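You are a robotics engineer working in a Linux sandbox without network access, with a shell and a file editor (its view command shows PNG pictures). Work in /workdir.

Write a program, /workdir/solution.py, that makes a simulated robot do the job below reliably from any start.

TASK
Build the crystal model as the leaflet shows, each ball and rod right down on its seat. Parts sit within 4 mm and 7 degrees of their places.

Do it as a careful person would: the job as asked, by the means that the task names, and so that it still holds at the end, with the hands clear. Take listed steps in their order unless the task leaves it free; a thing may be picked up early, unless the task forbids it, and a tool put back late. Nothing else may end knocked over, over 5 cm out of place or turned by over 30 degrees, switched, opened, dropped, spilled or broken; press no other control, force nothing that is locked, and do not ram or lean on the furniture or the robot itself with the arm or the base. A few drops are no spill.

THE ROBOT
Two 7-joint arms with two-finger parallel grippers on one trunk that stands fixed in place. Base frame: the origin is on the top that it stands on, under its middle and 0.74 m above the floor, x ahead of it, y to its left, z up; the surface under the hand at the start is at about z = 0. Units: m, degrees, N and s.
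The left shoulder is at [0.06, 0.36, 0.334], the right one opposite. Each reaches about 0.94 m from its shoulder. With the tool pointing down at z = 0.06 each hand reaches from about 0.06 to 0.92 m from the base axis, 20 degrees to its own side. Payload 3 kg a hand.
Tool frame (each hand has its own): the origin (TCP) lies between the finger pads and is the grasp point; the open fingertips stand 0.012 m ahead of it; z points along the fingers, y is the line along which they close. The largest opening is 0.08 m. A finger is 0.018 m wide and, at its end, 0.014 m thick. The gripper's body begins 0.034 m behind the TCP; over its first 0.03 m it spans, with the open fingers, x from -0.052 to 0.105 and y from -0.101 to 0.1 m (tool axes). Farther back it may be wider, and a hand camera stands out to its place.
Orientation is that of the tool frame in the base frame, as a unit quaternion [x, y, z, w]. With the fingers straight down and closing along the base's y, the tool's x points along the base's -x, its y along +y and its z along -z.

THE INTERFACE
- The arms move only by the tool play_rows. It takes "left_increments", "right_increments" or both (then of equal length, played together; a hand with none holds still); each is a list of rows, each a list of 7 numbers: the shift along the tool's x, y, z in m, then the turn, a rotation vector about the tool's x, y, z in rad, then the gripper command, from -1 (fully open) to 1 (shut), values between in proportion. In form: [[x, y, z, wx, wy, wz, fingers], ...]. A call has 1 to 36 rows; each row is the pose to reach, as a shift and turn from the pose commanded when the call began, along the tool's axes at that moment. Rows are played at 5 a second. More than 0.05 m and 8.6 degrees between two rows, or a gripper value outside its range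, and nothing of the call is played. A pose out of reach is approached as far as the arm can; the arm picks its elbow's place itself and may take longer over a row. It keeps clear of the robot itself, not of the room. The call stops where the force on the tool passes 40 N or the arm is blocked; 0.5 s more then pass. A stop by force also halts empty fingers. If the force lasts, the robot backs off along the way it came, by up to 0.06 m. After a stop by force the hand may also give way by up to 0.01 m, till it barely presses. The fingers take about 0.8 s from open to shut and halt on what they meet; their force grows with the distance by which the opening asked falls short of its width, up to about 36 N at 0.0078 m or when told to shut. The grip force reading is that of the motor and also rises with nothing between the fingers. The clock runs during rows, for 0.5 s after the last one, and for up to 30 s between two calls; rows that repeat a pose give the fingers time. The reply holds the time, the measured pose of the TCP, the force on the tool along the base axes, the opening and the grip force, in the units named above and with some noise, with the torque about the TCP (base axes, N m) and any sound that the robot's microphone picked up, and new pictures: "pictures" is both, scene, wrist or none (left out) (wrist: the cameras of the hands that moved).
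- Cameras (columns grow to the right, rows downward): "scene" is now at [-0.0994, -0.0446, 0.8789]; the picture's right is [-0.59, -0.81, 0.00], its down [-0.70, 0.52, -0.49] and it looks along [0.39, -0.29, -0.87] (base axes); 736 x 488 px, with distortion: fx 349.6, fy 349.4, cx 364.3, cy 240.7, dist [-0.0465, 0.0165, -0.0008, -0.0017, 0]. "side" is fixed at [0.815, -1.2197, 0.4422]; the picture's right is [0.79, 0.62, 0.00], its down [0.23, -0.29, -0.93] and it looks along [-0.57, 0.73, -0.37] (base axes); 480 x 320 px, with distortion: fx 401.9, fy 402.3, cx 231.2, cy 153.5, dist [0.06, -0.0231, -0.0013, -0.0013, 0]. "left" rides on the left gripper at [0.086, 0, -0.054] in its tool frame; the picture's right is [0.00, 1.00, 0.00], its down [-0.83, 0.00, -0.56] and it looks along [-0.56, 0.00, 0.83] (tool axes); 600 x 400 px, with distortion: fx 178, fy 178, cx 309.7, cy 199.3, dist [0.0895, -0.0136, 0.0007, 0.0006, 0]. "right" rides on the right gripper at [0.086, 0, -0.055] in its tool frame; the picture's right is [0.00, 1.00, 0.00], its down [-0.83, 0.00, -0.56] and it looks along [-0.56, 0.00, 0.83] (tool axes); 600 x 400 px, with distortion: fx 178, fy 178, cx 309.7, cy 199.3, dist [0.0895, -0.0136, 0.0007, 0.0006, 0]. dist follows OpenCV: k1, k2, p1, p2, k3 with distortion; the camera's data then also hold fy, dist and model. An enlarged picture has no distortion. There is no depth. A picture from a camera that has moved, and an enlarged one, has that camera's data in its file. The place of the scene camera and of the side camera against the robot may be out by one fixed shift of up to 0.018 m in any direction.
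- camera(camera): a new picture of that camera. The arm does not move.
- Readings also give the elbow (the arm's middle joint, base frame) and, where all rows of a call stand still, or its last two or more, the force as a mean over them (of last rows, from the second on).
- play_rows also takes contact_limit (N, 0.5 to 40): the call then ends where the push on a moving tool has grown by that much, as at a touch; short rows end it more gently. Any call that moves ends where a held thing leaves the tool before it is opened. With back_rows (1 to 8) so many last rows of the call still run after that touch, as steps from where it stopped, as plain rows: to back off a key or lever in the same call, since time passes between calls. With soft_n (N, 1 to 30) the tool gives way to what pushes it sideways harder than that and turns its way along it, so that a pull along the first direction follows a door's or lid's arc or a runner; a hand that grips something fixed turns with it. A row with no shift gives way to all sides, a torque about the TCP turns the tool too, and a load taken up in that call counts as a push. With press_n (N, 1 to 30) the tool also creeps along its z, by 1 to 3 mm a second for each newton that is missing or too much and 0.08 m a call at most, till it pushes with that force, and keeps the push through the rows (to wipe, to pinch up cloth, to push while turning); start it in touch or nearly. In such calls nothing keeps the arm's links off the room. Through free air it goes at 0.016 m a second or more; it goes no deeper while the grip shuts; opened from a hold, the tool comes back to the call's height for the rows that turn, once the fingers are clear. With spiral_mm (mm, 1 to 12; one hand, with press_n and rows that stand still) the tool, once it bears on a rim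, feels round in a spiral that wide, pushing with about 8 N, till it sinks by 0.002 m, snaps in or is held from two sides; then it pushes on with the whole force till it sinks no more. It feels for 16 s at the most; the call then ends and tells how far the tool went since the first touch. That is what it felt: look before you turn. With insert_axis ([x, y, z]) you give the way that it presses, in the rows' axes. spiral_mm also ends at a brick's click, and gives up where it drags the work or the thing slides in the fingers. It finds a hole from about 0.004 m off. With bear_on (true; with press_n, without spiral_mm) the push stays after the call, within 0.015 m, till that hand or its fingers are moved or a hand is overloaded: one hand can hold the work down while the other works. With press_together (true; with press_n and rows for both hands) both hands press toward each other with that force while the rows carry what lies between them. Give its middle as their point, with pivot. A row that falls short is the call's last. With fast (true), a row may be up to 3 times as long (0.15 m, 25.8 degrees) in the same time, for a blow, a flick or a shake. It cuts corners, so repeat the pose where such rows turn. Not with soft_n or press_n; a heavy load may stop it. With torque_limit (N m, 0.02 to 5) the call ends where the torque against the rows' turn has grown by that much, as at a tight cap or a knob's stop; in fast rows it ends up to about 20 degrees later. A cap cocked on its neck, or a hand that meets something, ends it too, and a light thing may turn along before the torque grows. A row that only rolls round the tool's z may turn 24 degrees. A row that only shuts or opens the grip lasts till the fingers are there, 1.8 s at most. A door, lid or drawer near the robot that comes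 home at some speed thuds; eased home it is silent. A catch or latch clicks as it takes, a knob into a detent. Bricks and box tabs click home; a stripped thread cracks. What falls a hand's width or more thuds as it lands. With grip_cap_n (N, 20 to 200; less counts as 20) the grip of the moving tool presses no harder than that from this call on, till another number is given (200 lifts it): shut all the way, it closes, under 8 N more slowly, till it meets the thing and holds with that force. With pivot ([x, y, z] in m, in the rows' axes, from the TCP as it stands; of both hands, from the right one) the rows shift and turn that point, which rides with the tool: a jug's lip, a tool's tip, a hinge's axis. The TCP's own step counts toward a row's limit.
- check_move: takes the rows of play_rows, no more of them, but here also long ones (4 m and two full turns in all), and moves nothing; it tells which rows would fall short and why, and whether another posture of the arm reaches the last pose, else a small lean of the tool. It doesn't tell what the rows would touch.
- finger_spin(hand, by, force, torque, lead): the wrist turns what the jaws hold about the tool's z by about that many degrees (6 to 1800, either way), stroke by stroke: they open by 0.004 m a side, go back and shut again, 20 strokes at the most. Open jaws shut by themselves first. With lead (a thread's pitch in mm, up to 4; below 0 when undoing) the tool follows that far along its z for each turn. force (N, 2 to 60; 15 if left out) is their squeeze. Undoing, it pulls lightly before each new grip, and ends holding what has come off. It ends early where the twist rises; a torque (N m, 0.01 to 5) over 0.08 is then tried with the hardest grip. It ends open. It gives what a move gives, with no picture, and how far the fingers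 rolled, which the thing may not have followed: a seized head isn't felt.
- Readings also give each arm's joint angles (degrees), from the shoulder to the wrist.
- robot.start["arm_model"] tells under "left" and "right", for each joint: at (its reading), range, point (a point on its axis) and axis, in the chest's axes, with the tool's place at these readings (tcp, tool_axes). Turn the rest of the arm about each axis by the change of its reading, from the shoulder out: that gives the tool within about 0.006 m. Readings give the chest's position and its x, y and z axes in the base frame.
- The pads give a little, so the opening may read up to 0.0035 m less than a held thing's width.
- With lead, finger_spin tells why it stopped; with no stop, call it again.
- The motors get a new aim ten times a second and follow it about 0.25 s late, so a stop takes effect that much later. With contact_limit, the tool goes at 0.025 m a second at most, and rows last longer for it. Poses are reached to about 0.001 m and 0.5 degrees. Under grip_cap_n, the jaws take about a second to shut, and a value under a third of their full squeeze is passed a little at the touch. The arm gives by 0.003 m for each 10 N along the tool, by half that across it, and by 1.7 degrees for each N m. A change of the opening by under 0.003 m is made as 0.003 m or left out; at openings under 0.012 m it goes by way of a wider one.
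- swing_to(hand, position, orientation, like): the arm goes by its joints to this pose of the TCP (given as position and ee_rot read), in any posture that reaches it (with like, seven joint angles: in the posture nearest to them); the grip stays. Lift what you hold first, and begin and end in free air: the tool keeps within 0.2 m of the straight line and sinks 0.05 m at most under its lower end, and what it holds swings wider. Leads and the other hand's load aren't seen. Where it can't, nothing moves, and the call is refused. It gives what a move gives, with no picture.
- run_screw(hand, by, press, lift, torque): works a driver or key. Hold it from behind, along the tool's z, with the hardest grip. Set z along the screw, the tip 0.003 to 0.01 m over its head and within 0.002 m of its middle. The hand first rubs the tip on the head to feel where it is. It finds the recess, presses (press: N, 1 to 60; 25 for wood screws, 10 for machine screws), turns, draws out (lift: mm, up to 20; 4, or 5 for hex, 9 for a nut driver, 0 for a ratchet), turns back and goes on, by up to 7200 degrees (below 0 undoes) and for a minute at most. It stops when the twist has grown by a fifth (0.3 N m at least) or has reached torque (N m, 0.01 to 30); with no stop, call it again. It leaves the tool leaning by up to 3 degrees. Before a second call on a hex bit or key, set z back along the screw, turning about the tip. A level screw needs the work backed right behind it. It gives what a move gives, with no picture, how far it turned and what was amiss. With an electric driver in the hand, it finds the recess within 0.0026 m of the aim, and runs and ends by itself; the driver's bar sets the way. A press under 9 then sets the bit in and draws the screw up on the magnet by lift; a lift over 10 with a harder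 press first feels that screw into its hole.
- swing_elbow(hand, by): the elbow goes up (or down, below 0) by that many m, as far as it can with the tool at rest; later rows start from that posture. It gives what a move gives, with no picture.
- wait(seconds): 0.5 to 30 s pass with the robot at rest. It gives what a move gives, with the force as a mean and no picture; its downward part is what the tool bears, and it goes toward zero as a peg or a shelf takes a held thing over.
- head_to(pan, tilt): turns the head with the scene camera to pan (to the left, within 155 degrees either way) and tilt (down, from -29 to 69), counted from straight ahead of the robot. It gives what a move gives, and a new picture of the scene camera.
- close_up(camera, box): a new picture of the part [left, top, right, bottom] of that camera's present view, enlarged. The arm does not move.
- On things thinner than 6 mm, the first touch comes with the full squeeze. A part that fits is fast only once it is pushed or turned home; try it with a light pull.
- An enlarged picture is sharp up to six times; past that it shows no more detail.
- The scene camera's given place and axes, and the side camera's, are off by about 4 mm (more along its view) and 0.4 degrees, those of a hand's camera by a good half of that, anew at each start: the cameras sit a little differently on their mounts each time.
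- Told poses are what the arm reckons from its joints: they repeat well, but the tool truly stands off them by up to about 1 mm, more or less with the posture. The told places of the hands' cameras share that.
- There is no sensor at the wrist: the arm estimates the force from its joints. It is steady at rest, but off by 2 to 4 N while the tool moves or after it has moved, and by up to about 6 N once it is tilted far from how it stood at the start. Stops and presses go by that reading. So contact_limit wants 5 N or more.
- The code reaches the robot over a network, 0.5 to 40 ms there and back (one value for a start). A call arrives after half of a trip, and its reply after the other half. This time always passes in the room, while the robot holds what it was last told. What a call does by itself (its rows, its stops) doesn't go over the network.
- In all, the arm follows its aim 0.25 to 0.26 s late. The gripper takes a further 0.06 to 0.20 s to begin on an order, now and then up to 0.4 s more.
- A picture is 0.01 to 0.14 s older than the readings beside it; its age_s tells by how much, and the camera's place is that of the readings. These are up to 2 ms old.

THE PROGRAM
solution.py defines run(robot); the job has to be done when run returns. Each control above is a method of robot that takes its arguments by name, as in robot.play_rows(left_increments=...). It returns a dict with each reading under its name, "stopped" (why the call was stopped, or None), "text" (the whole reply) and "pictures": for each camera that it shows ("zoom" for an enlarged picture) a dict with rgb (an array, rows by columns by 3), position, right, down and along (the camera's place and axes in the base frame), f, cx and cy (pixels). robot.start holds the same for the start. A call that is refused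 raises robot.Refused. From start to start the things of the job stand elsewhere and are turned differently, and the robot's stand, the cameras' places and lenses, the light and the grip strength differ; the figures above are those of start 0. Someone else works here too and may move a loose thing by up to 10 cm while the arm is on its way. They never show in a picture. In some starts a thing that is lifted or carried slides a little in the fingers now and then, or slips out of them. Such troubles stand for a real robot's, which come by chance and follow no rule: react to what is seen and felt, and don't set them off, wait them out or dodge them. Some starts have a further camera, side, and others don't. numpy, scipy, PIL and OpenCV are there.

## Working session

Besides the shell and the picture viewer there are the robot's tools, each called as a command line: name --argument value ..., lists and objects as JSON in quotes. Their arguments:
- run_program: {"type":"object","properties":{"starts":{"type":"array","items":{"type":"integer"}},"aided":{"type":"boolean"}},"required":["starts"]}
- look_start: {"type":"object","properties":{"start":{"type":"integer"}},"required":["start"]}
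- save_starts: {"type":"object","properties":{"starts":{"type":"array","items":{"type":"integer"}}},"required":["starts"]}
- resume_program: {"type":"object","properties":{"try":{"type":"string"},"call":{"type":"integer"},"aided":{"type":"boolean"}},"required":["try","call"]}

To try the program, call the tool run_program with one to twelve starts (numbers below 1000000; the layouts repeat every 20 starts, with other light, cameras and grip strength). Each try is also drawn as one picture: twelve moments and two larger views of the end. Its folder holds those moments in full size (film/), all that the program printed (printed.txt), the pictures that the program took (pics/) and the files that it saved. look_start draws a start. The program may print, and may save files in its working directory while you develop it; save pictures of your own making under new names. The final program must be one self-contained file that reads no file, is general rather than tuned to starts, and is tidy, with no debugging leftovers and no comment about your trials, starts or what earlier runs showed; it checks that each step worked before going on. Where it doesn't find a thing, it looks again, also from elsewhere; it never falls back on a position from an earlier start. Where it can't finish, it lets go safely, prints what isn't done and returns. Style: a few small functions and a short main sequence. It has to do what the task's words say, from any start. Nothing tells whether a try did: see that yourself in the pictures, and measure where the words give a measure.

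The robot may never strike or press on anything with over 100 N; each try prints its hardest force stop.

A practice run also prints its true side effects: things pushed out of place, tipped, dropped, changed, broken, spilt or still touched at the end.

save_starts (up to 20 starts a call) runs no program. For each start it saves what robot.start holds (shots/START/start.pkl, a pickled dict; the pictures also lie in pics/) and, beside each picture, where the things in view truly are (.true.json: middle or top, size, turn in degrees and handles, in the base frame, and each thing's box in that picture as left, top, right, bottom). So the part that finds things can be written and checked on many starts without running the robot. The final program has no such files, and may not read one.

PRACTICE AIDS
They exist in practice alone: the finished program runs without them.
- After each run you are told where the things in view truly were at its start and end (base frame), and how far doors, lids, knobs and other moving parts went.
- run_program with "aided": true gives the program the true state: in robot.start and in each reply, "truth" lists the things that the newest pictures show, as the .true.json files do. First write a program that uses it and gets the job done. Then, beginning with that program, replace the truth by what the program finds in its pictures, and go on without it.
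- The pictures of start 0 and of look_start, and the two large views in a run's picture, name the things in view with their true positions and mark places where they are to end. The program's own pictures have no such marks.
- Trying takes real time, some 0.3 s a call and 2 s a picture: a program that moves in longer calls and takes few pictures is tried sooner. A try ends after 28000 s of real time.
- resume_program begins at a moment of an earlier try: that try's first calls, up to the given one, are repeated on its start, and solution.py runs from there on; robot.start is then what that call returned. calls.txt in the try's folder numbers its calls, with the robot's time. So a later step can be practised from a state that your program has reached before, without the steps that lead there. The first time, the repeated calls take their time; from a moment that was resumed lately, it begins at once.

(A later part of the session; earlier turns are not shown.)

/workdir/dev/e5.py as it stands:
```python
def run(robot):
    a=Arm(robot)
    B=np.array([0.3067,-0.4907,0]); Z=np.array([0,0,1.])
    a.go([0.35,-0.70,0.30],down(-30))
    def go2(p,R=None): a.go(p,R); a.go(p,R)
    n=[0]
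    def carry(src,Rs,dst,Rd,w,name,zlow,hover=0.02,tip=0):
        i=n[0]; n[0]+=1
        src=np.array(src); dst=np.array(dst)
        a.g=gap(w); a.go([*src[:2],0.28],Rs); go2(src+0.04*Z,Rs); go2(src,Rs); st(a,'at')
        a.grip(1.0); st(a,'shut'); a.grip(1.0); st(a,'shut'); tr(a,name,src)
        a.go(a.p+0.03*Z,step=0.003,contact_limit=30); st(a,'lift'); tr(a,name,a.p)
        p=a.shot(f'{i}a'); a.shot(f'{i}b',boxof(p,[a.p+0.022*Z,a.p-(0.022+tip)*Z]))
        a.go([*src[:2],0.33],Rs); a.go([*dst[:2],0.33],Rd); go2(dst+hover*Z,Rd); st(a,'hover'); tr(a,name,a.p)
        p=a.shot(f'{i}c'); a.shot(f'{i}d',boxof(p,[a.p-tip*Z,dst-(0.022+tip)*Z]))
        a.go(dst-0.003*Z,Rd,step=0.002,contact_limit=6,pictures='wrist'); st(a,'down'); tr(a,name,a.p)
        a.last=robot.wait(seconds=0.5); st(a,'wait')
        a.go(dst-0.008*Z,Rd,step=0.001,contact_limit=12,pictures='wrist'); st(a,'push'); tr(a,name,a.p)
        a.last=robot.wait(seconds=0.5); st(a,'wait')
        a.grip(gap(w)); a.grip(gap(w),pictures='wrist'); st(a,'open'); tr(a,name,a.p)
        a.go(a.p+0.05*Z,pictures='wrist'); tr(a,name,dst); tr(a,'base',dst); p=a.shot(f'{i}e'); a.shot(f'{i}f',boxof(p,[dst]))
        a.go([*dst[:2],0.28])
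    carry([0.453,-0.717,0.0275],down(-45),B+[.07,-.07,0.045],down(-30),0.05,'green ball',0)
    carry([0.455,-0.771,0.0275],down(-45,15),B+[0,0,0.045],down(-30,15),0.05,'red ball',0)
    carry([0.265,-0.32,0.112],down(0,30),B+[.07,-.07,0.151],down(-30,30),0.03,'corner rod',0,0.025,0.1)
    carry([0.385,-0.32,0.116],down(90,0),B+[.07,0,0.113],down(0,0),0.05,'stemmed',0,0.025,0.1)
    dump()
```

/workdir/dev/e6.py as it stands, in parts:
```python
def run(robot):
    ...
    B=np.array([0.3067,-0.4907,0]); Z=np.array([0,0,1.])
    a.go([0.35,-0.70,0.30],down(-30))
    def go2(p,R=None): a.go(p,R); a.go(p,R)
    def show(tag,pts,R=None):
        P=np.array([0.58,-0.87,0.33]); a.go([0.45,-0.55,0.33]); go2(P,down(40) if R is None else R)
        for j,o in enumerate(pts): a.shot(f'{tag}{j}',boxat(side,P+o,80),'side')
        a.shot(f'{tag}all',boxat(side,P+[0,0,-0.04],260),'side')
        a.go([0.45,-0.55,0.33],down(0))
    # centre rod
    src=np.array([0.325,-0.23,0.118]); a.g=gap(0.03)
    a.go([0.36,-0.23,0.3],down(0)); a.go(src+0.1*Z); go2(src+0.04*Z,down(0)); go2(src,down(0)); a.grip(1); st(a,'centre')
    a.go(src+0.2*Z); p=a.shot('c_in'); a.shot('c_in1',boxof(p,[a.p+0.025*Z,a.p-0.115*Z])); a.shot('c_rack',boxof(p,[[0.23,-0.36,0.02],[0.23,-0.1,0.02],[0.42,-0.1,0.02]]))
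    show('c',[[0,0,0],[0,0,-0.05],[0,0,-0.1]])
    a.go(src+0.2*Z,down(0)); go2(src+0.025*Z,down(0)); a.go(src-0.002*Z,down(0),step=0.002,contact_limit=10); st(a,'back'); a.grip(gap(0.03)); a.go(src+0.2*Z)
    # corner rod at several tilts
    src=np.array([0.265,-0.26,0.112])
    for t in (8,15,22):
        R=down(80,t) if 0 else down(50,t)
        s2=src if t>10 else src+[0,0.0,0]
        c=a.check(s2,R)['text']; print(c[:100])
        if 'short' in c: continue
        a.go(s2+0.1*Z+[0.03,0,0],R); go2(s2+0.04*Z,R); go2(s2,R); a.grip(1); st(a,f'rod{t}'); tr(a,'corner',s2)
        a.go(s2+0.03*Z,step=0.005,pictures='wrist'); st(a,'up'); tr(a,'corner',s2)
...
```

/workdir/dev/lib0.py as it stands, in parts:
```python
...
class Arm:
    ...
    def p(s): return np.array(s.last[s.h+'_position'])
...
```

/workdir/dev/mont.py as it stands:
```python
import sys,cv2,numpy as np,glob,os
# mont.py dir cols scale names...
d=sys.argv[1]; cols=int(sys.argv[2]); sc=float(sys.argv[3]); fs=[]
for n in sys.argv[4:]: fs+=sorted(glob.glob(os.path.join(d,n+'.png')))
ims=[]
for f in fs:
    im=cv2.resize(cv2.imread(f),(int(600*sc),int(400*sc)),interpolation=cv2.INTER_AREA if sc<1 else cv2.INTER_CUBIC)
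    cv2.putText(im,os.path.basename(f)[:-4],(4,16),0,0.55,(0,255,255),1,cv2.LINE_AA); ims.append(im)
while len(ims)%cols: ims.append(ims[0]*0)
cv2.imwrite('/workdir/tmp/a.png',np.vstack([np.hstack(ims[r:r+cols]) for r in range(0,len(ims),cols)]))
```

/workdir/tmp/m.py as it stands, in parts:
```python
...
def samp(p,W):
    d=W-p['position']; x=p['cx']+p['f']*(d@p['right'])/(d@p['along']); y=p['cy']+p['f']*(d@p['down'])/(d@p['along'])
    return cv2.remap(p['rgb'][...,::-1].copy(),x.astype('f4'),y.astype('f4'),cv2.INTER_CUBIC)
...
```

View /workdir/tmp/a.png

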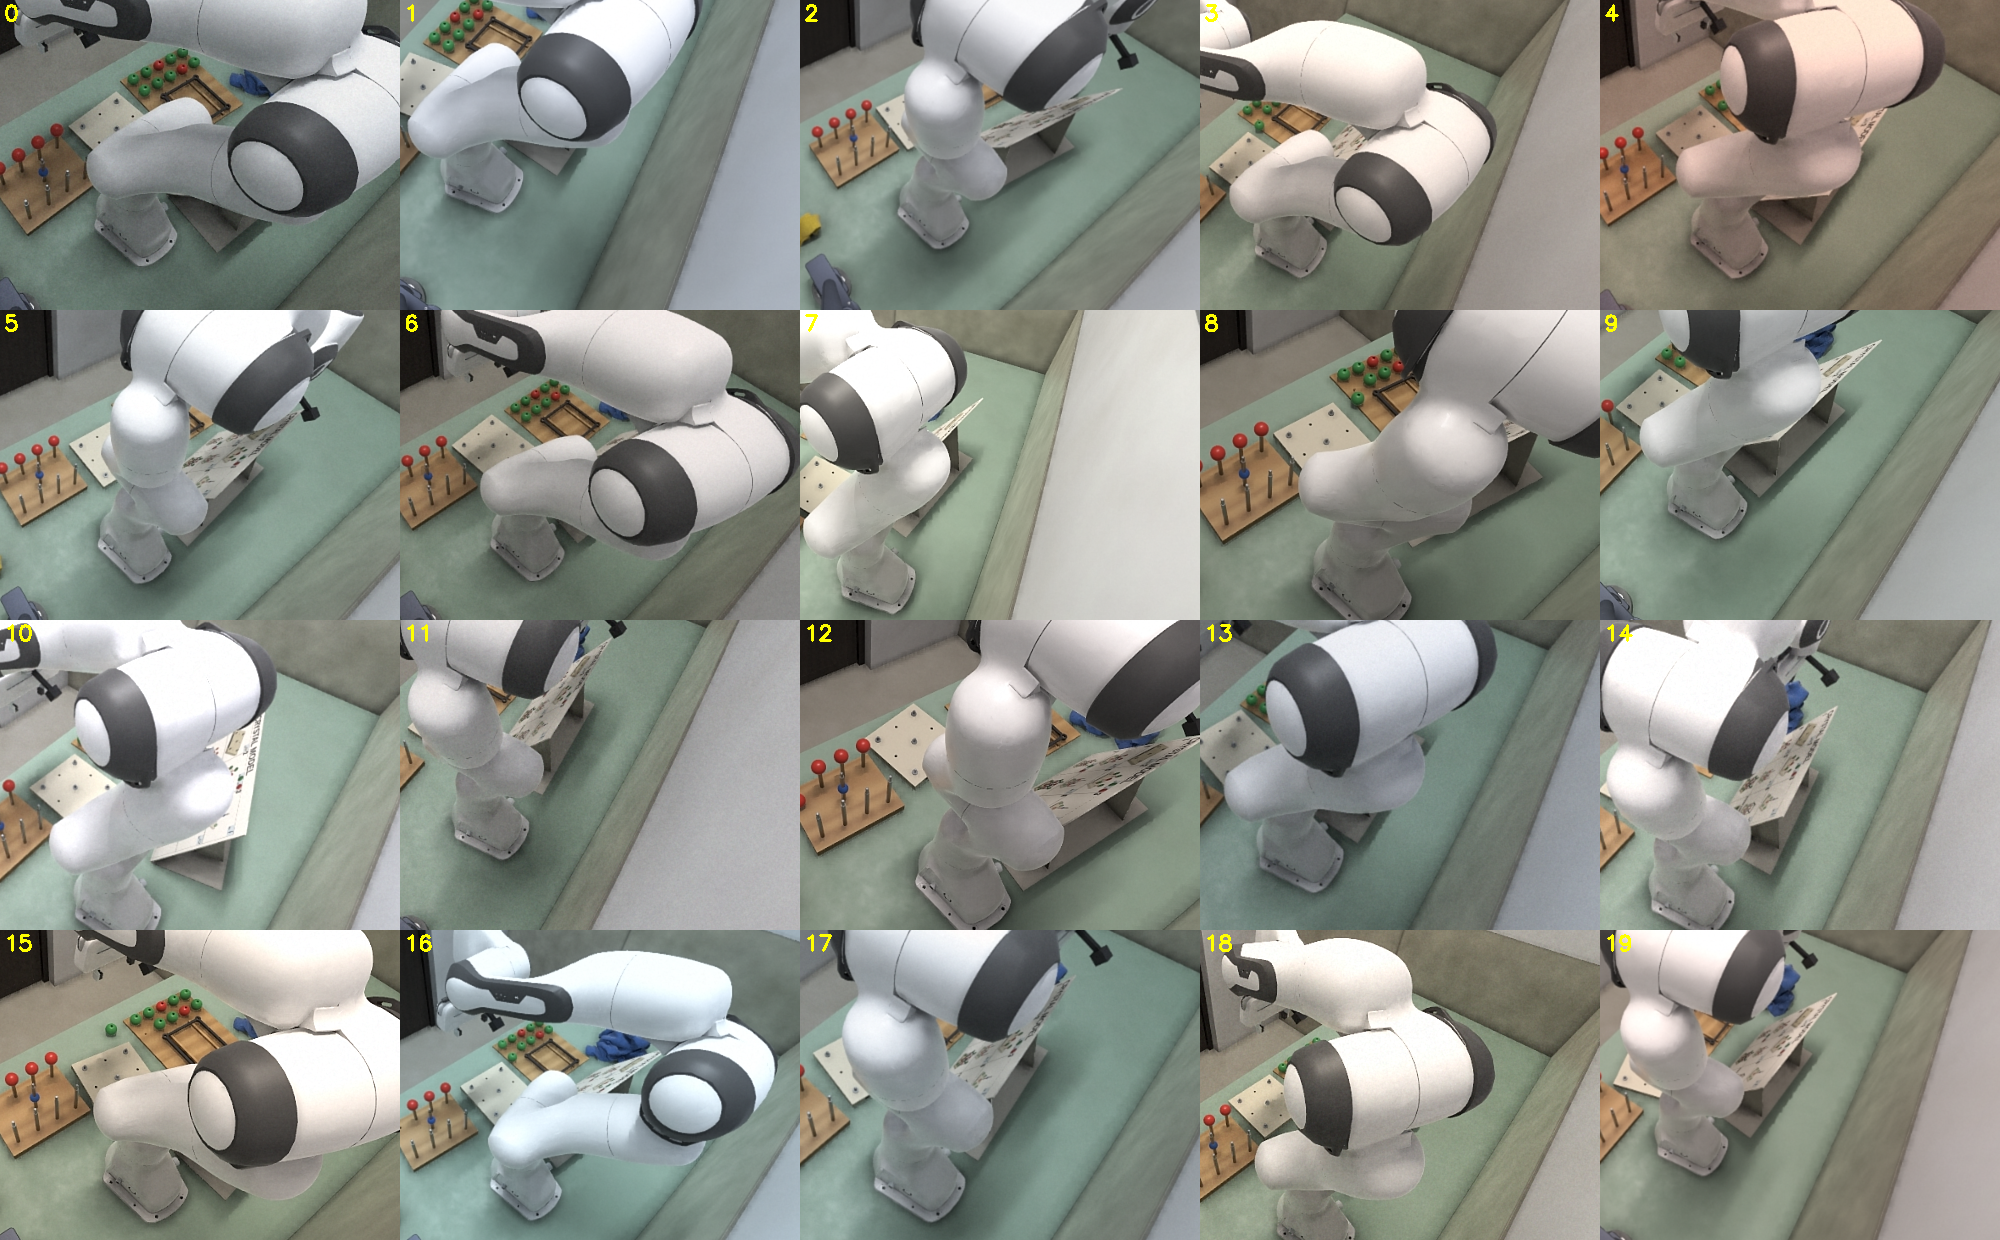

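View /workdir/tmp/b.png

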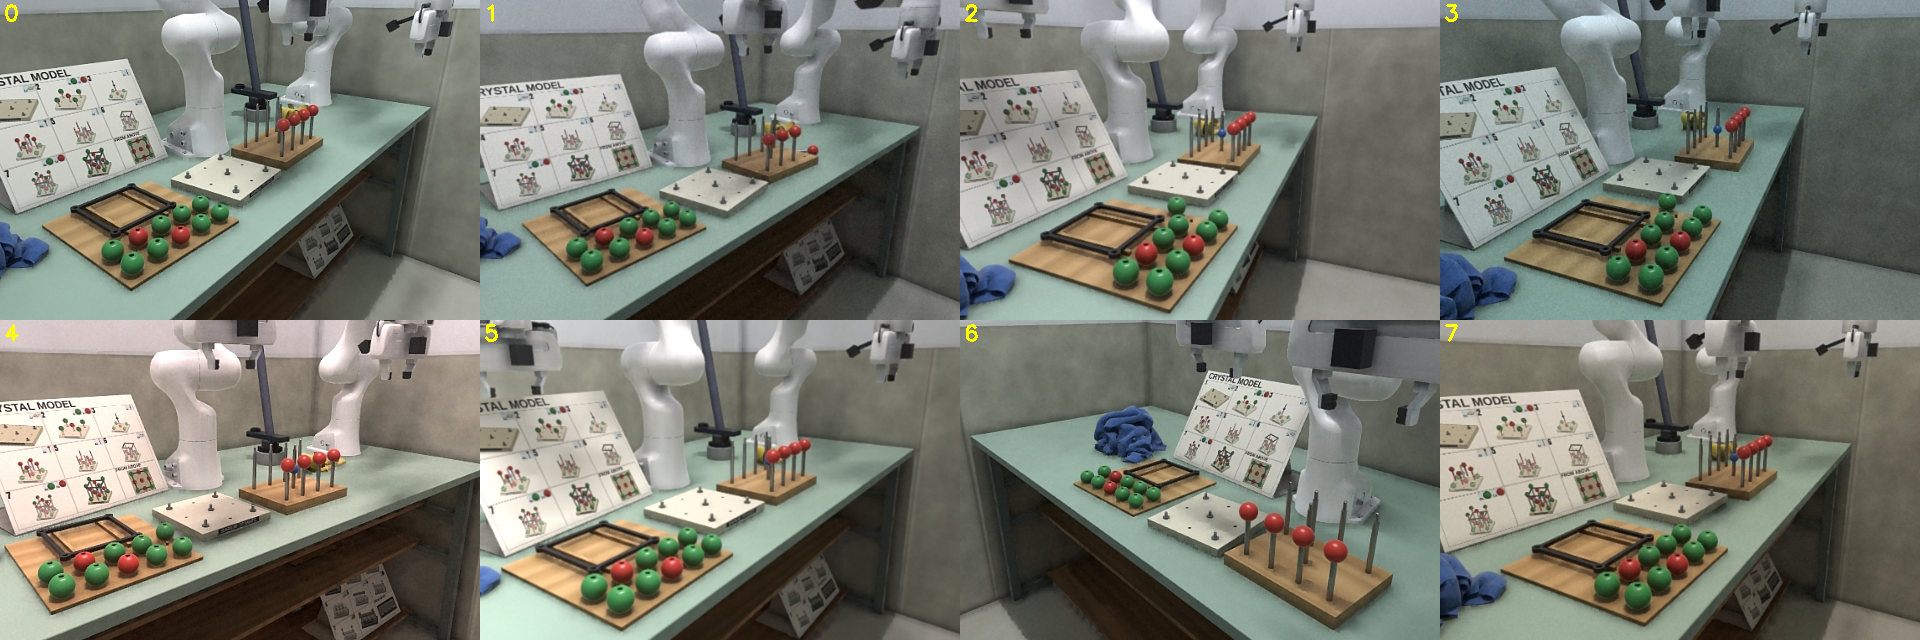

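```bash
cd /workdir && ls runs/009_start5/*.png runs/010_start5/*.png runs/008_start5/*.png | xargs -n1 basename | tr '\n' ' '; python3 dev/mont.py runs/010_start5 4 0.8 'c_*' 'r*' 'g*' 'b*'
```

```text
f00.png f01.png f02.png f03.png f04.png f05.png f06.png f07.png f08.png f09.png f10.png f11.png f12.png f13.png film.png r0.png r0_0.png r0_1.png r0_2.png r0_3.png r0_4.png r0_all.png t0.png t0_1.png t0_2.png t0_3.png z00.png z00_0.png z00_1.png z00_2.png z00_3.png z01.png z01_0.png z01_1.png z01_2.png z01_3.png z02.png z02_0.png z02_1.png z02_2.png z02_3.png z03.png z03_0.png z03_1.png z03_2.png z03_3.png z04.png z04_0.png z04_1.png z04_2.png z04_3.png z05.png z05_0.png z05_1.png z05_2.png z05_3.png z06.png z06_0.png z06_1.png z06_2.png z06_3.png z07.png z07_0.png z07_1.png z07_2.png z07_3.png z08.png z08_0.png z08_1.png z08_2.png z08_3.png z09.png z09_0.png z09_1.png z09_2.png z09_3.png z10.png z10_0.png z10_1.png z10_2.png z10_3.png z11.png z11_0.png z11_1.png z11_2.png z11_3.png z12.png z12_0.png z12_1.png z12_2.png z12_3.png z13.png z13_0.png z13_1.png z13_2.png z13_3.png 0a.png 0b.png 0c.png 0d.png 0e.png 0f.png 1a.png 1b.png 1c.png 1d.png 1e.png 1f.png 2a.png 2b.png 2c.png 2d.png 2e.png 2f.png 3a.png 3b.png 3c.png 3d.png 3e.png 3f.png film.png b0.003.png b0.003post.png b0.003pre.png b0.png b0post.png b0pre.png ball.png c0.png c1.png c2.png c_in.png c_in1.png c_rack.png call.png film.png r0.png r1.png r15.png r15z.png r22.png r22z.png rall.png 
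```

View /workdir/tmp/a.png

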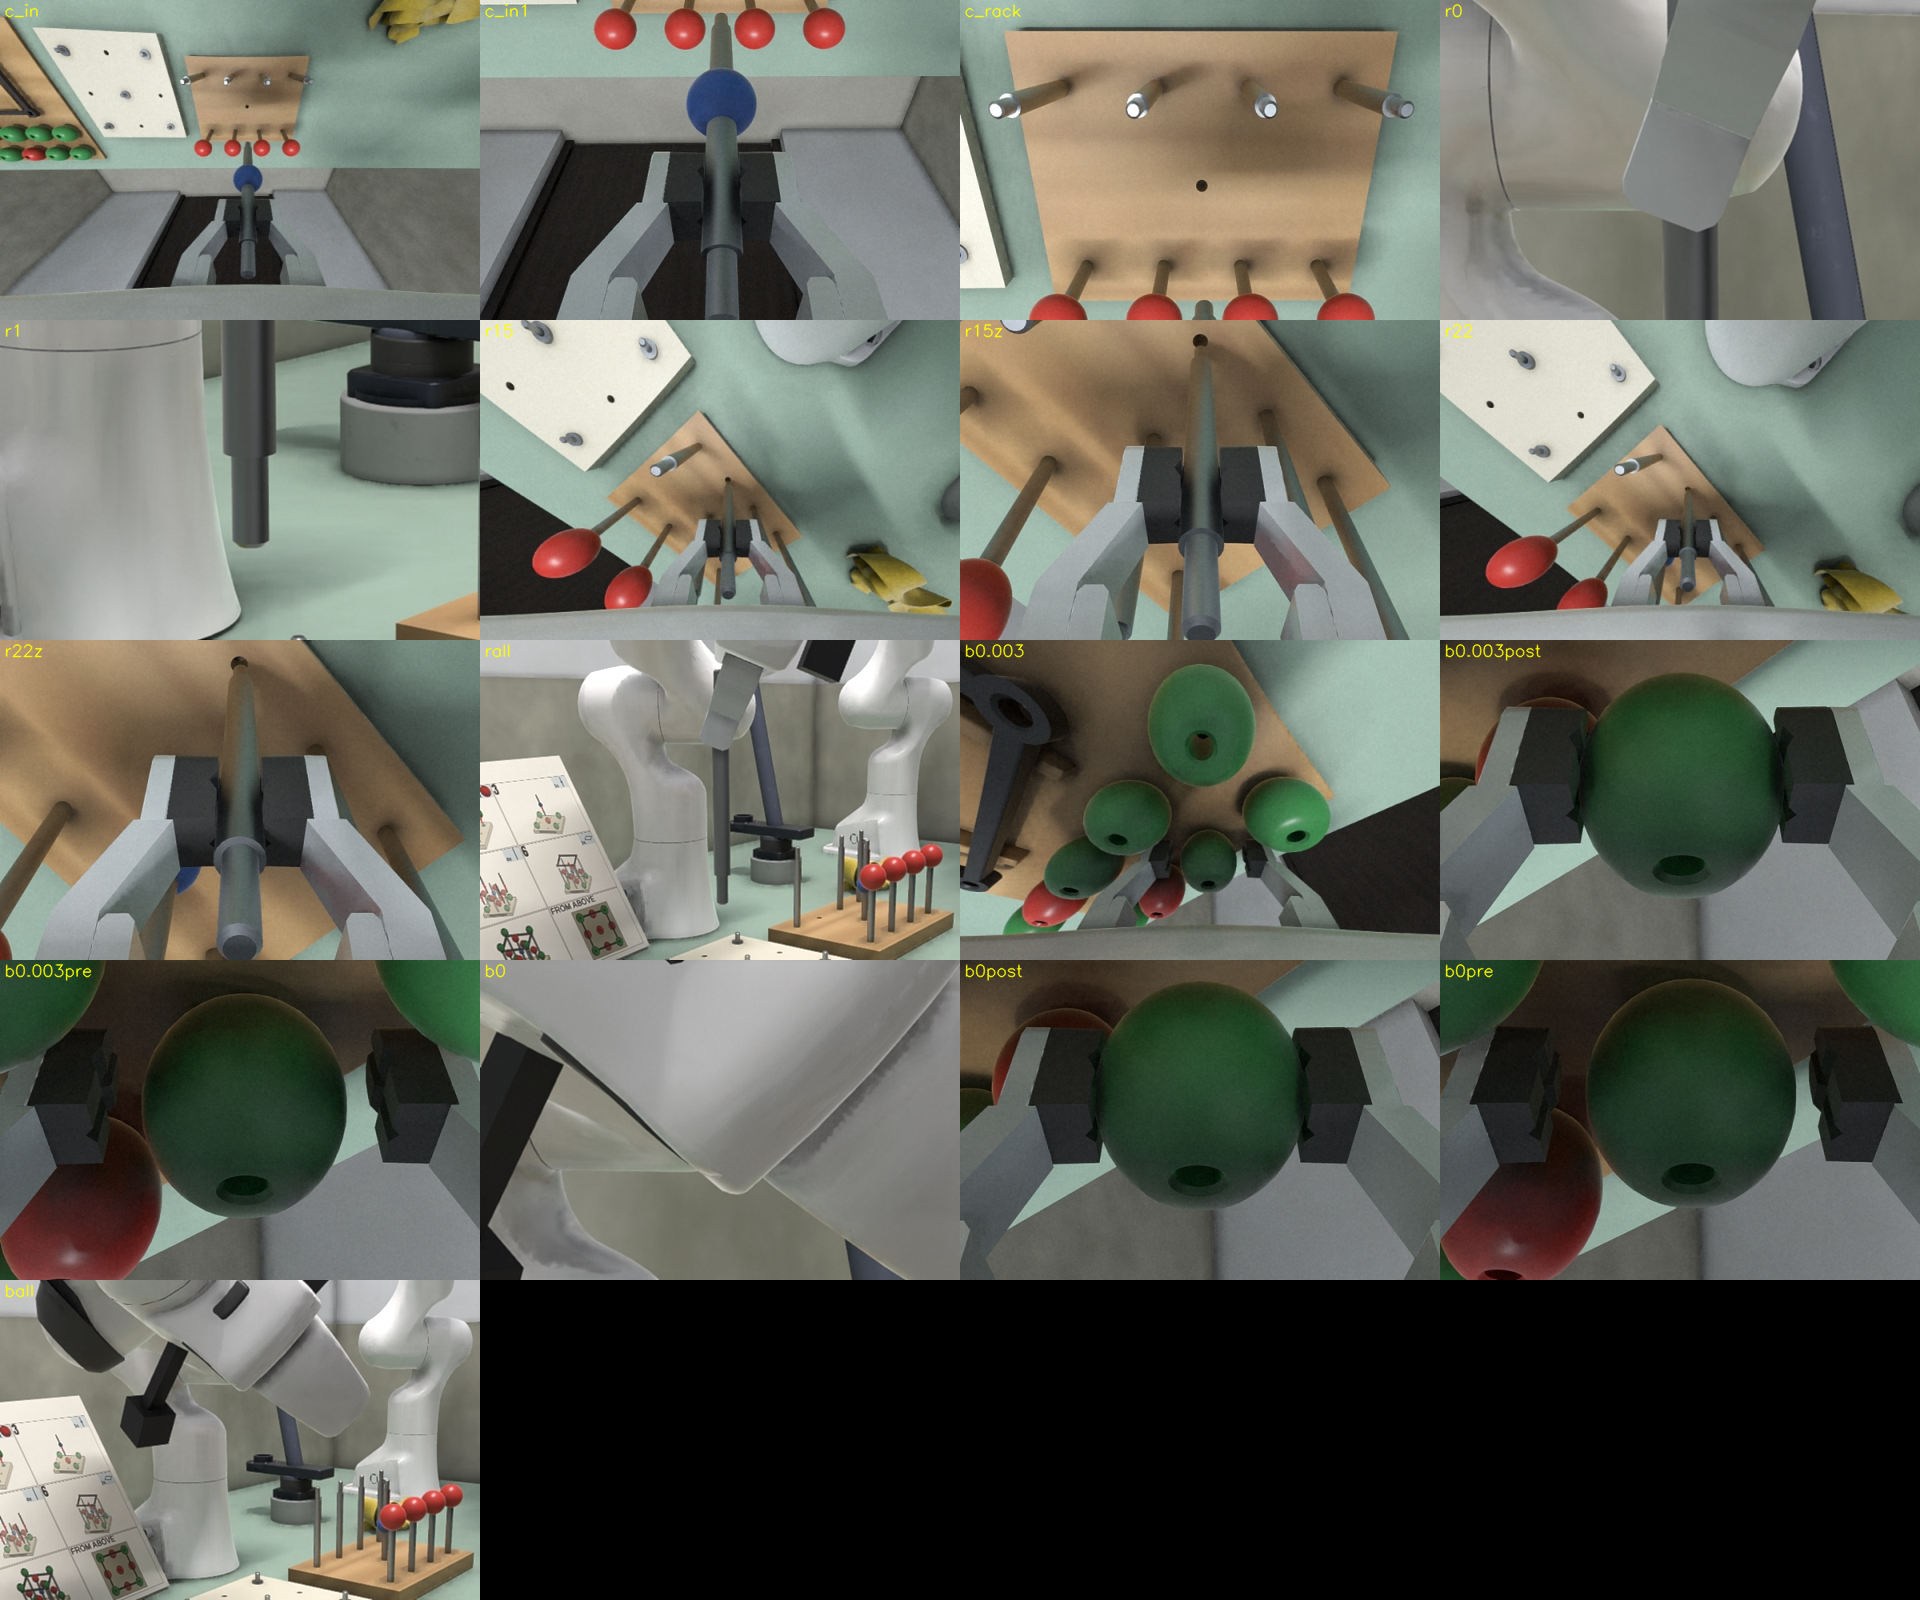

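```bash
mkdir -p /workdir/src && cd /workdir && cat > src/a_shapes.py <<'E'
"""Build the barium titanate model of the leaflet with the right arm and its hand camera.

Every thing is a known shape whose pose is fitted to its outline in enlarged pictures. The same shapes serve to
choose grips and ways that touch nothing else. Units are m, degrees and N; poses are in the robot's base frame.
"""
import itertools
from dataclasses import dataclass, field

import cv2
import numpy as np
from scipy.spatial.transform import Rotation as Rot

UP = np.array([0.0, 0.0, 1.0])


# ---------------------------------------------------------------- geometry

def norm(v):
    return np.linalg.norm(v, axis=-1)


def unit(v):
    return v / np.maximum(norm(v), 1e-12)[..., None]


def turn(axis, degrees):
    return Rot.from_euler(axis, degrees, degrees=True).as_matrix()


def angle(a, b):
    return np.degrees(np.arctan2(norm(np.cross(a, b)), np.sum(a * b, axis=-1)))


def heading(v):
    return np.degrees(np.arctan2(v[1], v[0]))


def align(a, b):
    """The smallest rotation that takes direction a to direction b."""
    return Rot.from_rotvec(unit(np.cross(a, b) + [1e-9, 0, 0]) * np.radians(angle(a, b))).as_matrix()


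def directions(step):
    """Directions about that many degrees apart, all round."""
    k = np.arange(int(41253 / step ** 2)) + 0.5
    z = 1 - 2 * k / len(k)
    return np.vstack([UP, np.c_[np.sqrt(1 - z * z) * np.cos(2.39996 * k), np.sqrt(1 - z * z) * np.sin(2.39996 * k), z]])


def lathe(profile, at=(0, 0), n=24):
    a = np.linspace(0, 2 * np.pi, n, endpoint=False)
    return np.vstack([np.c_[at[0] + r * np.cos(a), at[1] + r * np.sin(a), np.full(n, z)] for r, z in profile])


def globe(r, half):
    latitude = np.linspace(-1, 1, 25) * np.arcsin(half / r)
    return lathe(zip(r * np.cos(latitude), r * np.sin(latitude)), n=48)


def block(low, high):
    return np.array(list(itertools.product(*zip(low, high))), float)


def beads(a, b, r, step=0.006):
    """A row of spheres (x, y, z, radius) from a to b."""
    n = int(norm(np.subtract(b, a)) / step) + 2
    return np.c_[np.linspace(a, b, n), np.full(n, r)]


# ---------------------------------------------------------------- the kit

@dataclass
class Shape:
    solids: list                # convex point clouds, each with its tone
    marks: list                 # flat figures, each with its tone and the way it faces along z
    beads: np.ndarray           # spheres that fill it, to keep clear of
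    width: float = 0.0          # between the fingers
    foot: float = 0.0           # from its origin down to the end that goes onto the seat
    hold: float = 0.0           # from its origin up to where it is gripped
    colour: str = ''
    radius: float = 0.0         # of its ball
    stems: tuple = ()           # spans along z of bare shaft


def bored_ball(colour, r):
    mouths = [(lathe([(0.0038, s * 0.0155)]), 'hole', s) for s in (1, -1)]
    return Shape([(globe(r, 0.0165), colour)], mouths, np.array([[0, 0, 0, r]]), 2 * r, 0.0165, 0, colour, r)


def rod(low, high, tips, colour='', r=0.0, hold=0.0):
    """A shaft from low to high with thinner tips of the given lengths, and maybe a ball at its origin."""
    solids = [(lathe([(0.005, low), (0.005, high)]), 'metal')]
    for end, tip in zip((low, high), (-tips[0], tips[1])):
        if tip:
            profile = [(0.0035, end), (0.0035, end + tip - np.sign(tip) * 0.001), (0.0025, end + tip)]
            solids.append((lathe(profile), 'metal'))
    filling = beads([0, 0, low - tips[0] + 0.005], [0, 0, high + tips[1] - 0.005], 0.005)
    if r:
        solids.append((globe(r, r), colour))
        filling = np.vstack([filling, [0, 0, 0, r]])
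    stems = [(a, b) for a, b in ((low, -r), (r, high)) if b - a > 0.02]
    return Shape(solids, [], filling, 0.01 if hold else 2 * r, tips[0] - low, hold, colour, r, stems)


def slab(x, y, top, tone, holes=()):
    rim = [(-x, -y, top), (x, -y, top), (x, y, top), (-x, y, top)]
    marks = [(np.array(rim), tone, 1)] + [(lathe([(0.004, top)], at), 'hole', 1) for at in holes]
    filling = np.vstack([beads(rim[i - 1], rim[i], 0.0, 0.012) for i in range(4)])
    return Shape([(block((-x, -y, 0), (x, y, top)), None)], marks, filling)


def square_frame():
    ends = [(CORNERS[i - 1], CORNERS[i]) for i in range(4)]
    bars = [block([*np.minimum(a, b) - 0.004, -0.004], [*np.maximum(a, b) + 0.004, 0.004]) for a, b in ends]
    eyes = [lathe([(0.0095, -0.004), (0.0095, 0.004)], at) for at in CORNERS]
    filling = [beads([*a, 0], [*b, 0], 0.0055) for a, b in ends] + [[[*at, 0, 0.01] for at in CORNERS]]
    return Shape([(cloud, 'dark') for cloud in bars + eyes], [], np.vstack(filling), 0.008, 0.004)


CORNERS = [(0.07, 0.07), (-0.07, 0.07), (-0.07, -0.07), (0.07, -0.07)]
EDGES = [(0.07, 0), (0, 0.07), (-0.07, 0), (0, -0.07)]
MIDDLE = [(0, 0)]
RACK_HOLES = [(x, y) for x in (-0.06, 0.06) for y in (-0.09, -0.03, 0.03, 0.09)] + MIDDLE
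RACK_TOP, TRAY_TOP, BASE_TOP, RAIL_TOP = 0.025, 0.008, 0.022, 0.017
SHAPES = {
    'green ball': bored_ball('green', 0.019),
    'red ball': bored_ball('red', 0.018),
    'stemmed ball': rod(-0.0885, 0, (0.012, 0), 'red', 0.018),
    'centre rod': rod(-0.0535, 0.0535, (0.014, 0.014), 'blue', 0.013, hold=0.041),
    'corner rod': rod(-0.0495, 0.0495, (0.018, 0.018), hold=0.039),
    'frame': square_frame(),
    'base': slab(0.1, 0.1, BASE_TOP, 'light', EDGES),
    'rack': slab(0.09, 0.12, RACK_TOP, 'light', RACK_HOLES),
    'tray': slab(0.15, 0.135, TRAY_TOP, 'wood'),
}


@dataclass(eq=False)
class Thing:
    kind: str
    p: np.ndarray
    R: np.ndarray = field(default_factory=lambda: np.eye(3))

    @property
    def shape(self):
        return SHAPES[self.kind]

    @property
    def axis(self):
        return self.R[:, 2]

    def at(self, local):
        return self.p + np.asarray(local) @ self.R.T

    def local(self, points):
        return (points - self.p) @ self.R

    def beads(self):
        return np.c_[self.at(self.shape.beads[:, :3]), self.shape.beads[:, 3]]

    def moved(self, p, R=np.eye(3)):
        """The same thing, carried along by a frame at p with axes R."""
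        return Thing(self.kind, p + R @ self.p, R @ self.R)

    def seen_from(self, p, R):
        return Thing(self.kind, (self.p - p) @ R, R.T @ self.R)


def hand_boxes(gap):
    """The gripper in its own axes, as pairs of low and high corners; the fingers come first."""
    w = gap / 2
    fingers = [((-0.009, w, -0.008), (0.009, w + 0.014, 0.012)), ((-0.011, w, -0.034), (0.011, w + 0.027, -0.008))]
    fingers += [((a[0], -b[1], a[2]), (b[0], -a[1], b[2])) for a, b in fingers]
    return np.array(fingers + [
        ((-0.023, -0.103, -0.05), (0.023, 0.103, -0.034)), ((-0.027, -0.103, -0.07), (0.027, 0.103, -0.05)),
        ((-0.032, -0.103, -0.115), (0.032, 0.103, -0.07)), ((-0.053, -0.017, -0.086), (-0.029, 0.017, -0.043)),
        ((0.074, -0.014, -0.083), (0.11, 0.014, -0.047)), ((0.03, -0.01, -0.098), (0.08, 0.01, -0.066)),
        ((-0.045, -0.09, -0.165), (0.045, 0.045, -0.105)), ((-0.06, -0.06, -0.29), (0.06, 0.06, -0.165))])
E
cat > src/b_vision.py <<'E'


# ---------------------------------------------------------------- pictures

TINTS = {'green': (-1, 1, 0), 'red': (1, -1, 0), 'blue': (-1, 0, 1), 'wood': (1, -0.5, -0.5), 'light': (1, 0, 0),
         'dark': (-0.4, -0.4, -0.2), 'hole': (-0.4, -0.4, -0.2), 'metal': (0, 0, 0)}
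BALL_TINT = {'green': 0.5, 'red': 0.7, 'blue': 0.65}


class View:
    """An undistorted picture. mount corrects the camera's told place: a shift and a turn in its own axes."""

    def __init__(self, picture, mount, fingers=()):
        soft = cv2.GaussianBlur(picture['rgb'].astype('f4'), (0, 0), 0.8)
        self.root, self.log = np.sqrt(soft), np.log(soft + 4)
        self.size = np.array(soft.shape[1::-1])
        self.f, self.centre = picture['f'], np.array([picture['cx'], picture['cy']])
        self.told = np.array(picture['position']), np.array([picture[k] for k in ('right', 'down', 'along')]).T
        self.fingers = fingers
        self.remount(mount)

    def remount(self, mount):
        self.p = self.told[0] + self.told[1] @ mount[:3]
        self.R = self.told[1] @ Rot.from_rotvec(mount[3:]).as_matrix()

    def project(self, points):
        q = (points - self.p) @ self.R
        depth = np.maximum(q[..., 2], 0.005)
        return self.centre + self.f * q[..., :2] / depth[..., None], depth

    def rays(self, uv):
        return unit(np.c_[(uv - self.centre) / self.f, np.ones(len(uv))]) @ self.R.T

    def shows(self, uv, margin=3):
        return np.all((uv >= margin) & (uv <= self.size - 1 - margin), axis=-1)

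    def tint(self, tone):
        return self.log @ np.float32(TINTS[tone])

    def sample(self, image, uv):
        flat = uv.reshape(-1, 2).astype('f4')
        grid = np.resize(flat, (len(flat) // 1000 + 1, 1000, 2))
        values = cv2.remap(image, grid, None, cv2.INTER_LINEAR, borderMode=cv2.BORDER_REPLICATE)
        return values.reshape(-1, *image.shape[2:])[:len(flat)].reshape(uv.shape[:-1] + image.shape[2:])

    def hull(self, cloud):
        """The corners of a convex cloud's outline, in space and in the picture."""
        uv = self.project(cloud)[0]
        corners = cv2.convexHull(uv.astype('f4'), returnPoints=False).ravel()
        return cloud[corners], uv[corners]

    def cover(self, things):
        """For each pixel, the depth of the nearest of these things or of the fingers."""
        depth = np.full(self.size[::-1], 9.0, 'f4')
        clouds = [t.at(cloud) for t in things for cloud, tone in t.shape.solids if tone] + list(self.fingers)
        for near, cloud in sorted(((self.project(c)[1].min(), c) for c in clouds), key=lambda item: -item[0]):
            if near > 0.01:
                cv2.fillConvexPoly(depth, np.round(self.hull(cloud)[1]).astype('i4'), float(near))
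        return cv2.erode(depth, np.ones((5, 5)))

    def contrast(self, uv, normal, span=1.2):
        """How plainly an edge across the normal shows at each point, from 0 to 1."""
        along = normal[..., ::-1] * [1, -1]
        across, beside = (norm(self.sample(self.root, uv + span * d) - self.sample(self.root, uv - span * d))
                          for d in (normal, along))
        plain = np.maximum(across - beside, 0)
        return plain / (plain + 0.6)

    def edges(self, uv, normal, reach, tints):
        """How far along its normal the likeliest edge lies from each point, and its strength."""
        t = np.arange(-np.ceil(reach) - 1, np.ceil(reach) + 1.1, 0.5)
        lines = uv[:, None] + t[:, None] * normal[:, None]
        along = (normal[:, ::-1] * [1, -1])[:, None]
        profile = sum(self.sample(self.root, lines + k * along) for k in (-1.5, 0, 1.5)) / 3
        slope = profile[:, 2:] - profile[:, :-2]
        strength = norm(slope) * (np.sum(slope / (profile[:, 1:-1] + 1) * tints[:, None], axis=2) <= 0)
        before, here, after = strength[:, :-2], strength[:, 1:-1], strength[:, 2:]
        merit = (here >= before) * (here > after) * here / (here + 0.8) * np.exp(-(t[2:-2] / reach) ** 2)
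        best = np.arange(len(uv)), merit.argmax(axis=1)
        bend = np.maximum(2 * here[best] - before[best] - after[best], 1e-6)
        offset = t[2:-2][best[1]] + np.clip(0.25 * (after[best] - before[best]) / bend, -0.25, 0.25)
        return offset, here[best] * (merit[best] > 0)


def within(polygon, uv, margin=0.0):
    sides = unit(np.roll(polygon, -1, axis=0) - polygon)[:, ::-1] * [1, -1]
    return np.max(uv @ sides.T - np.sum(sides * polygon, axis=1), axis=1) < margin


def outline(view, thing, cover):
    """The visible points of a thing's outline and marks: in space, in the picture, their normals and tints."""
    solids = [(view.hull(thing.at(cloud)), tone) for cloud, tone in thing.shape.solids if tone]
    marks = [(view.hull(thing.at(cloud)), tone) for cloud, tone, side in thing.shape.marks
             if side * unit(view.p - thing.at(cloud[0])) @ thing.axis > 0.3]
    rows = [np.zeros((0, 10))]
    for i, ((points, corners), tone) in enumerate(solids + marks):
        sides = np.roll(corners, -1, axis=0) - corners
        ends = np.r_[0, np.cumsum(norm(sides))]
        s = np.linspace(0, ends[-1], int(np.clip(ends[-1] / 4, 16, 240)), endpoint=False)
        k = np.minimum(np.searchsorted(ends, s, 'right') - 1, len(sides) - 1)
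        share = ((s - ends[k]) / np.maximum(norm(sides)[k], 1e-9))[:, None]
        P = points[k] + share * (np.roll(points, -1, axis=0) - points)[k]
        uv, depth = view.project(P)
        seen = view.shows(uv) & (view.sample(cover, uv) > depth)
        for j, ((_, other), _) in enumerate(solids):
            if i < len(solids) and j != i:
                seen &= ~within(other, uv, 1.0)
        rows.append(np.c_[P, uv, unit(sides)[k][:, ::-1] * [1, -1], np.tile(TINTS[tone], (len(P), 1))][seen])
    rows = np.vstack(rows)
    return rows[:, :3], rows[:, 3:5], rows[:, 5:7], rows[:, 7:]


def edge_equations(view, thing, cover, reach):
    """For each outline point: the edge's offset in pixels, its weight, and how a motion of the thing shifts it."""
    P, uv, normal, tints = outline(view, thing, cover)
    if len(P) < 8:
        return None
    depth = view.project(P)[1]
    reach = max(1.5, reach * view.f / np.median(depth))
    offset, strength = view.edges(uv, normal, reach, tints)
    slant = np.sum((uv - view.centre) * normal, axis=1) / view.f
    push = (np.c_[normal, -slant] * (view.f / depth)[:, None]) @ view.R.T
    weight = np.clip((strength - 0.12) / 0.3, 0, 1)
    camera = -np.c_[push @ view.R, np.cross(P - view.p, push) @ view.R]
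    return offset, weight, np.c_[push, np.cross(P - thing.p, push), camera], np.full(len(P), reach)


def fit(thing, views, others, shift, twist, reach=0.003, axes=np.eye(3), mount=None):
    """Move a thing onto its edges in the views; return the share of its outline that then lies on one.

    shift (m) and twist (degrees) tell how far it may be off along and about the axes. A given mount is refined too.
    """
    covers = [view.cover([t for t in others if t is not thing]) for view in views]
    spread = np.r_[np.ones(3) * shift, np.ones(3) * np.radians(twist),
                   np.repeat([0.0025, 0.004], 3) * (mount is not None)]
    scale = np.kron(np.diag([1, 1, 0, 0]), axes) + np.diag(np.repeat([0, 1], 6))
    scale, total, share = scale * spread, np.zeros(12), 0.0
    for width in np.geomspace(reach, 0.0004, 7):
        found = [e for e in (edge_equations(v, thing, c, width) for v, c in zip(views, covers)) if e]
        if not found:
            return 0.0
        offset, weight, effect, pixels = (np.concatenate(column) for column in zip(*found))
        effect, step = effect @ scale, np.zeros(12)
        for _ in range(6):
            miss = offset - effect @ step
            w = weight / (1 + (miss / (0.35 * pixels)) ** 2) ** 2 * min(3.0, 400 * len(found) / len(offset))
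            step = np.linalg.solve(effect.T * w @ effect + np.eye(12), effect.T * w @ offset - total)
        total, motion = total + step, scale @ step
        thing.p, thing.R = thing.p + motion[:3], Rot.from_rotvec(motion[3:6]).as_matrix() @ thing.R
        if mount is not None:
            mount += motion[6:]
            for view in views:
                view.remount(mount)
        share = np.mean((weight > 0.3) & (np.abs(miss) < 0.6 * pixels))
    return share
E
cat > dev/vis.py <<'E'
import sys,pickle,glob,time,numpy as np,cv2,json
np.set_printoptions(precision=4,suppress=True,linewidth=170)
src=''.join(open(f).read() for f in sorted(glob.glob('/workdir/src/*.py')))
open('/workdir/tmp/sol.py','w').write(src)
sys.path.insert(0,'/workdir/tmp')
from sol import *
def load(d): return {n:(p,s) for n,p,s in pickle.load(open(d+'/log.pkl','rb'))}
def mkview(p,s,mount=np.zeros(6)):
    R=Rot.from_quat(s['right_ee_rot']).as_matrix(); P=np.array(s['right_position'])
    v=View(p,mount,[P+block(*b)@R.T for b in hand_boxes(s['right_finger_gap'])[:5]]); v.rgb=p['rgb']; return v
def draw(v,things,others=None,sc=2,box=None,gain=1):
    im=cv2.resize(np.clip((v.root**2)[...,::-1]*gain,0,255).astype('u1'),None,fx=sc,fy=sc,interpolation=cv2.INTER_CUBIC)
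    others=things if others is None else others
    for t in things:
        P,uv,n,ti=outline(v,t,v.cover([o for o in others if o is not t]))
        for q in uv: cv2.circle(im,tuple(np.round(((q+.5)*sc-.5)*16).astype(int)),10,(255,0,255),-1,cv2.LINE_AA,4)
    return im
def mont(ims,cols,out='/workdir/tmp/a.png',w=None):
    H,W=ims[0].shape[:2]
    if w: H=int(H*w/W); W=w
    ims=[cv2.resize(i,(W,H),interpolation=cv2.INTER_AREA) for i in ims]
    while len(ims)%cols: ims.append(ims[0]*0)
    cv2.imwrite(out,np.vstack([np.hstack(ims[r:r+cols]) for r in range(0,len(ims),cols)]))
def truth(k,name=None):
    T=pickle.load(open(f'/workdir/sv/{k}/log.pkl','rb'))[0][2]['truth']
    return [t for t in T if name is None or name in t['name']]
E
cat > tmp/t1.py <<'E'
import sys; sys.path.insert(0,'dev')
from vis import *
for k in range(20):
    L=load(f'sv/{k}'); b=truth(k,'base')[0]
    base=Thing('base',np.array([*b['centre'][:2],0.]),turn('z',b['yaw']))
    views=[mkview(*L[n]) for n in ('c0','c1','c2','s1')]
    m=np.zeros(6); t=time.time()
    s0=fit(base,views,[],(.005,.005,.001),(.01,.01,2),0.005,mount=m)
    s=fit(base,views,[],(.005,.005,.001),(.01,.01,2),0.002,mount=m)
    per=[]
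    for v in views:
        c=Thing('base',base.p.copy(),base.R.copy()); ss=fit(c,[v],[],(.003,.003,.001),(.01,.01,1),0.002); per.append(np.round((c.p-base.p)*1e3,1))
    print(k,f'{s0:.2f} {s:.2f}',np.round((base.p-[*b['centre'][:2],0])*1e3,1),np.round(m[:3]*1e3,1),np.round(np.degrees(m[3:]),2),*per,f'{time.time()-t:.1f}')
mont([draw(v,[base]) for v in views],2,w=900)
E
python3 tmp/t1.py
```

```text
0 0.79 0.80 [ 0.4  1.5 -0.1] [-1.6  1.2  3.1] [-0.06 -0.19 -0.32] [-0.1 -0.1 -0.4] [ 0.4 -0.8  0.7] [0.2 0.2 1.2] [ 0.  -0.   0.2] 0.1
1 0.89 0.89 [ 0.8 -0.   0. ] [-0.7 -3.8  6.5] [-0.1  -0.1   0.08] [ 0.1 -0.   0.1] [-0.1  0.1 -0.1] [-0. -0.  0.] [ 0.   0.1 -0. ] 0.1
2 0.94 0.93 [-0.   0.2 -0.9] [ 1.2 -1.7  2.6] [-0.22 -0.05  0.24] [0.2 0.1 0.3] [0.1 0.  0.1] [-0.   0.1 -0.2] [-0.1  0.1 -0.2] 0.1
3 0.85 0.86 [ 1.  -0.5 -0.9] [ 0.  -0.4 -1.4] [ 0.4  -0.1  -0.03] [-0.   0.  -0.1] [-0.1 -0.1 -0. ] [0.  0.4 0.1] [0.1 0.  0.2] 0.1
4 0.84 0.84 [ 0.2 -0.6 -0.2] [-0.6 -1.6 -0.5] [0.05 0.04 0.14] [ 0.   0.  -0.1] [ 0.1 -0.1  0.2] [ 0.1  0.1 -0.2] [-0.1 -0.   0.2] 0.1
5 0.92 0.92 [0.7 0.5 0.2] [-0.8 -1.1 -0.9] [-0.31 -0.02  0.73] [ 0.   0.  -0.4] [ 0.3 -0.3  0.6] [ 0.1  0.  -0.1] [-0.1 -0.1  0.2] 0.1
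6 0.93 0.93 [ 0.4 -0.8 -0.4] [-0.6  0.6 -1.7] [ 0.07 -0.11  0.08] [0.  0.  0.1] [-0.1  0.  -0.1] [0. 0. 0.] [ 0.  -0.   0.1] 0.1
7 0.87 0.87 [-0.3  0.8  0.2] [-0.7 -2.6  4.7] [ 0.04 -0.17  0.1 ] [ 0.1  0.  -0. ] [-0.1  0.  -0. ] [ 0.  -0.1  0.1] [-0.2 -0.   0.3] 0.1
8 0.97 0.97 [-0.1  0.7 -0.4] [ 0.7 -2.2  0.3] [-0.33 -0.12 -0.39] [-0.1  0.  -0.3] [ 0.1 -0.1  0.2] [ 0.  -0.   0.1] [-0.  -0.1 -0.1] 0.1
9 0.90 0.90 [-0.5 -0.9  0.1] [-0.3 -1.3 -2.3] [-0.47  0.   -0.2 ] [-0.1 -0.1 -0.2] [ 0.3 -0.3  0.4] [-0.2  0.3 -0.6] [0.  0.2 0.1] 0.1
10 0.95 0.95 [-0.4 -0.5  1.2] [-0.9 -2.8 -5.4] [-0.06 -0.08 -0.17] [0.2 0.1 0.3] [ 0.  -0.1  0.2] [ 0.1  0.1 -0.4] [-0.2  0.2  0.3] 0.1
11 0.93 0.93 [ 1.3 -0.7 -0.9] [ 0.9 -1.  -3. ] [ 0.04 -0.    0.16] [ 0.1 -0.1 -0. ] [0. 0. 0.] [-0.  -0.2  0.2] [-0.   0.1  0.1] 0.1
12 0.96 0.96 [-0.3 -0.6  0.7] [-0.4  1.5 -0.2] [-0.07  0.18 -0.31] [-0.1 -0.1  0. ] [ 0.   0.1 -0. ] [-0.2  0.1 -0.3] [ 0.1 -0.   0.1] 0.1
13 0.95 0.95 [-0.3  0.5 -1.4] [-0.4 -2.6 -2.5] [-0.25  0.1  -0.03] [-0.1 -0.2 -0.1] [ 0.1  0.1 -0.1] [-0.2  0.3 -0.4] [ 0.4  0.  -0.3] 0.1
14 0.85 0.84 [ 0.8 -0.9 -0.2] [-0.6  0.5 -3.2] [-0.09  0.09  0.12] [0.1 0.1 0.2] [-0.2 -0.  -0.2] [ 0.1  0.  -0. ] [-0.   0.1  0.3] 0.1
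15 0.85 0.86 [0.3 0.3 0.3] [ 0.2 -0.9  0.7] [-0.06  0.27 -0.15] [-0.1 -0.1 -0.1] [-0.   0.  -0.1] [0.  0.3 0.3] [ 0.1 -0.   0.2] 0.1
16 0.90 0.89 [ 0.1  0.5 -0. ] [-0.8 -1.4  0.4] [-0.48  0.11  0.04] [-0.   0.  -0.2] [ 0.2 -0.1  0.4] [ 0.   0.1 -0.1] [-0.  -0.1  0.1] 0.1
17 0.88 0.88 [ 0.8  0.8 -0. ] [-3.   0.5 -2.9] [-0.31  0.18  0.04] [0.2 0.2 0.2] [-0.1  0.1 -0.1] [ 0.  -0.1  0. ] [-0.2 -0.4  0.4] 0.1
18 0.93 0.93 [-0.   0.3 -0.8] [-2.6 -2.1  3.5] [-0.14 -0.02 -0.11] [-0.1 -0.  -0.1] [ 0.2 -0.4  0.3] [ 0.   0.1 -0.1] [0.1 0.1 0.1] 0.1
19 0.86 0.87 [ 0.3  0.7 -0.8] [ 0.8 -2.4 -0.6] [ 0.04 -0.12  0.47] [ 0.3 -0.1  0.5] [ 0.6  0.4 -0.2] [-0.   0.1 -0.2] [-0.   0.1  0.1] 0.1
```

```bash
cd /workdir && cat > tmp/t2.py <<'E'
import sys; sys.path.insert(0,'dev')
from vis import *
ims=[]
for k in (0,19):
    L=load(f'sv/{k}'); b=truth(k,'base')[0]
    base=Thing('base',np.array([*b['centre'][:2],0.]),turn('z',b['yaw']))
    views=[mkview(*L[n]) for n in ('c0','c1','c2','s1')]
    m=np.zeros(6); t=time.time()
    s0=fit(base,views,[],(.005,.005,.001),(.01,.01,2),0.005,mount=m)
    s=fit(base,views,[],(.005,.005,.001),(.01,.01,2),0.002,mount=m)
    for v in views[:3]:
        P,uv,n,ti=outline(v,base,v.cover([]))
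        off,st=v.edges(uv,n,3,ti)
        im=cv2.resize((v.root**2)[...,::-1].astype('u1'),None,fx=1.5,fy=1.5)
        for q,nn,o,s in zip(uv,n,off,st):
            a=(q+.5)*1.5-.5; cv2.line(im,tuple(np.round(a).astype(int)),tuple(np.round(a+nn*o*15).astype(int)),(0,0,255) if s>.25 else (255,0,0),1)
        ims.append(im[:,120:800])
mont(ims,3)
E
python3 tmp/t2.py
```

```text
(no output)
```

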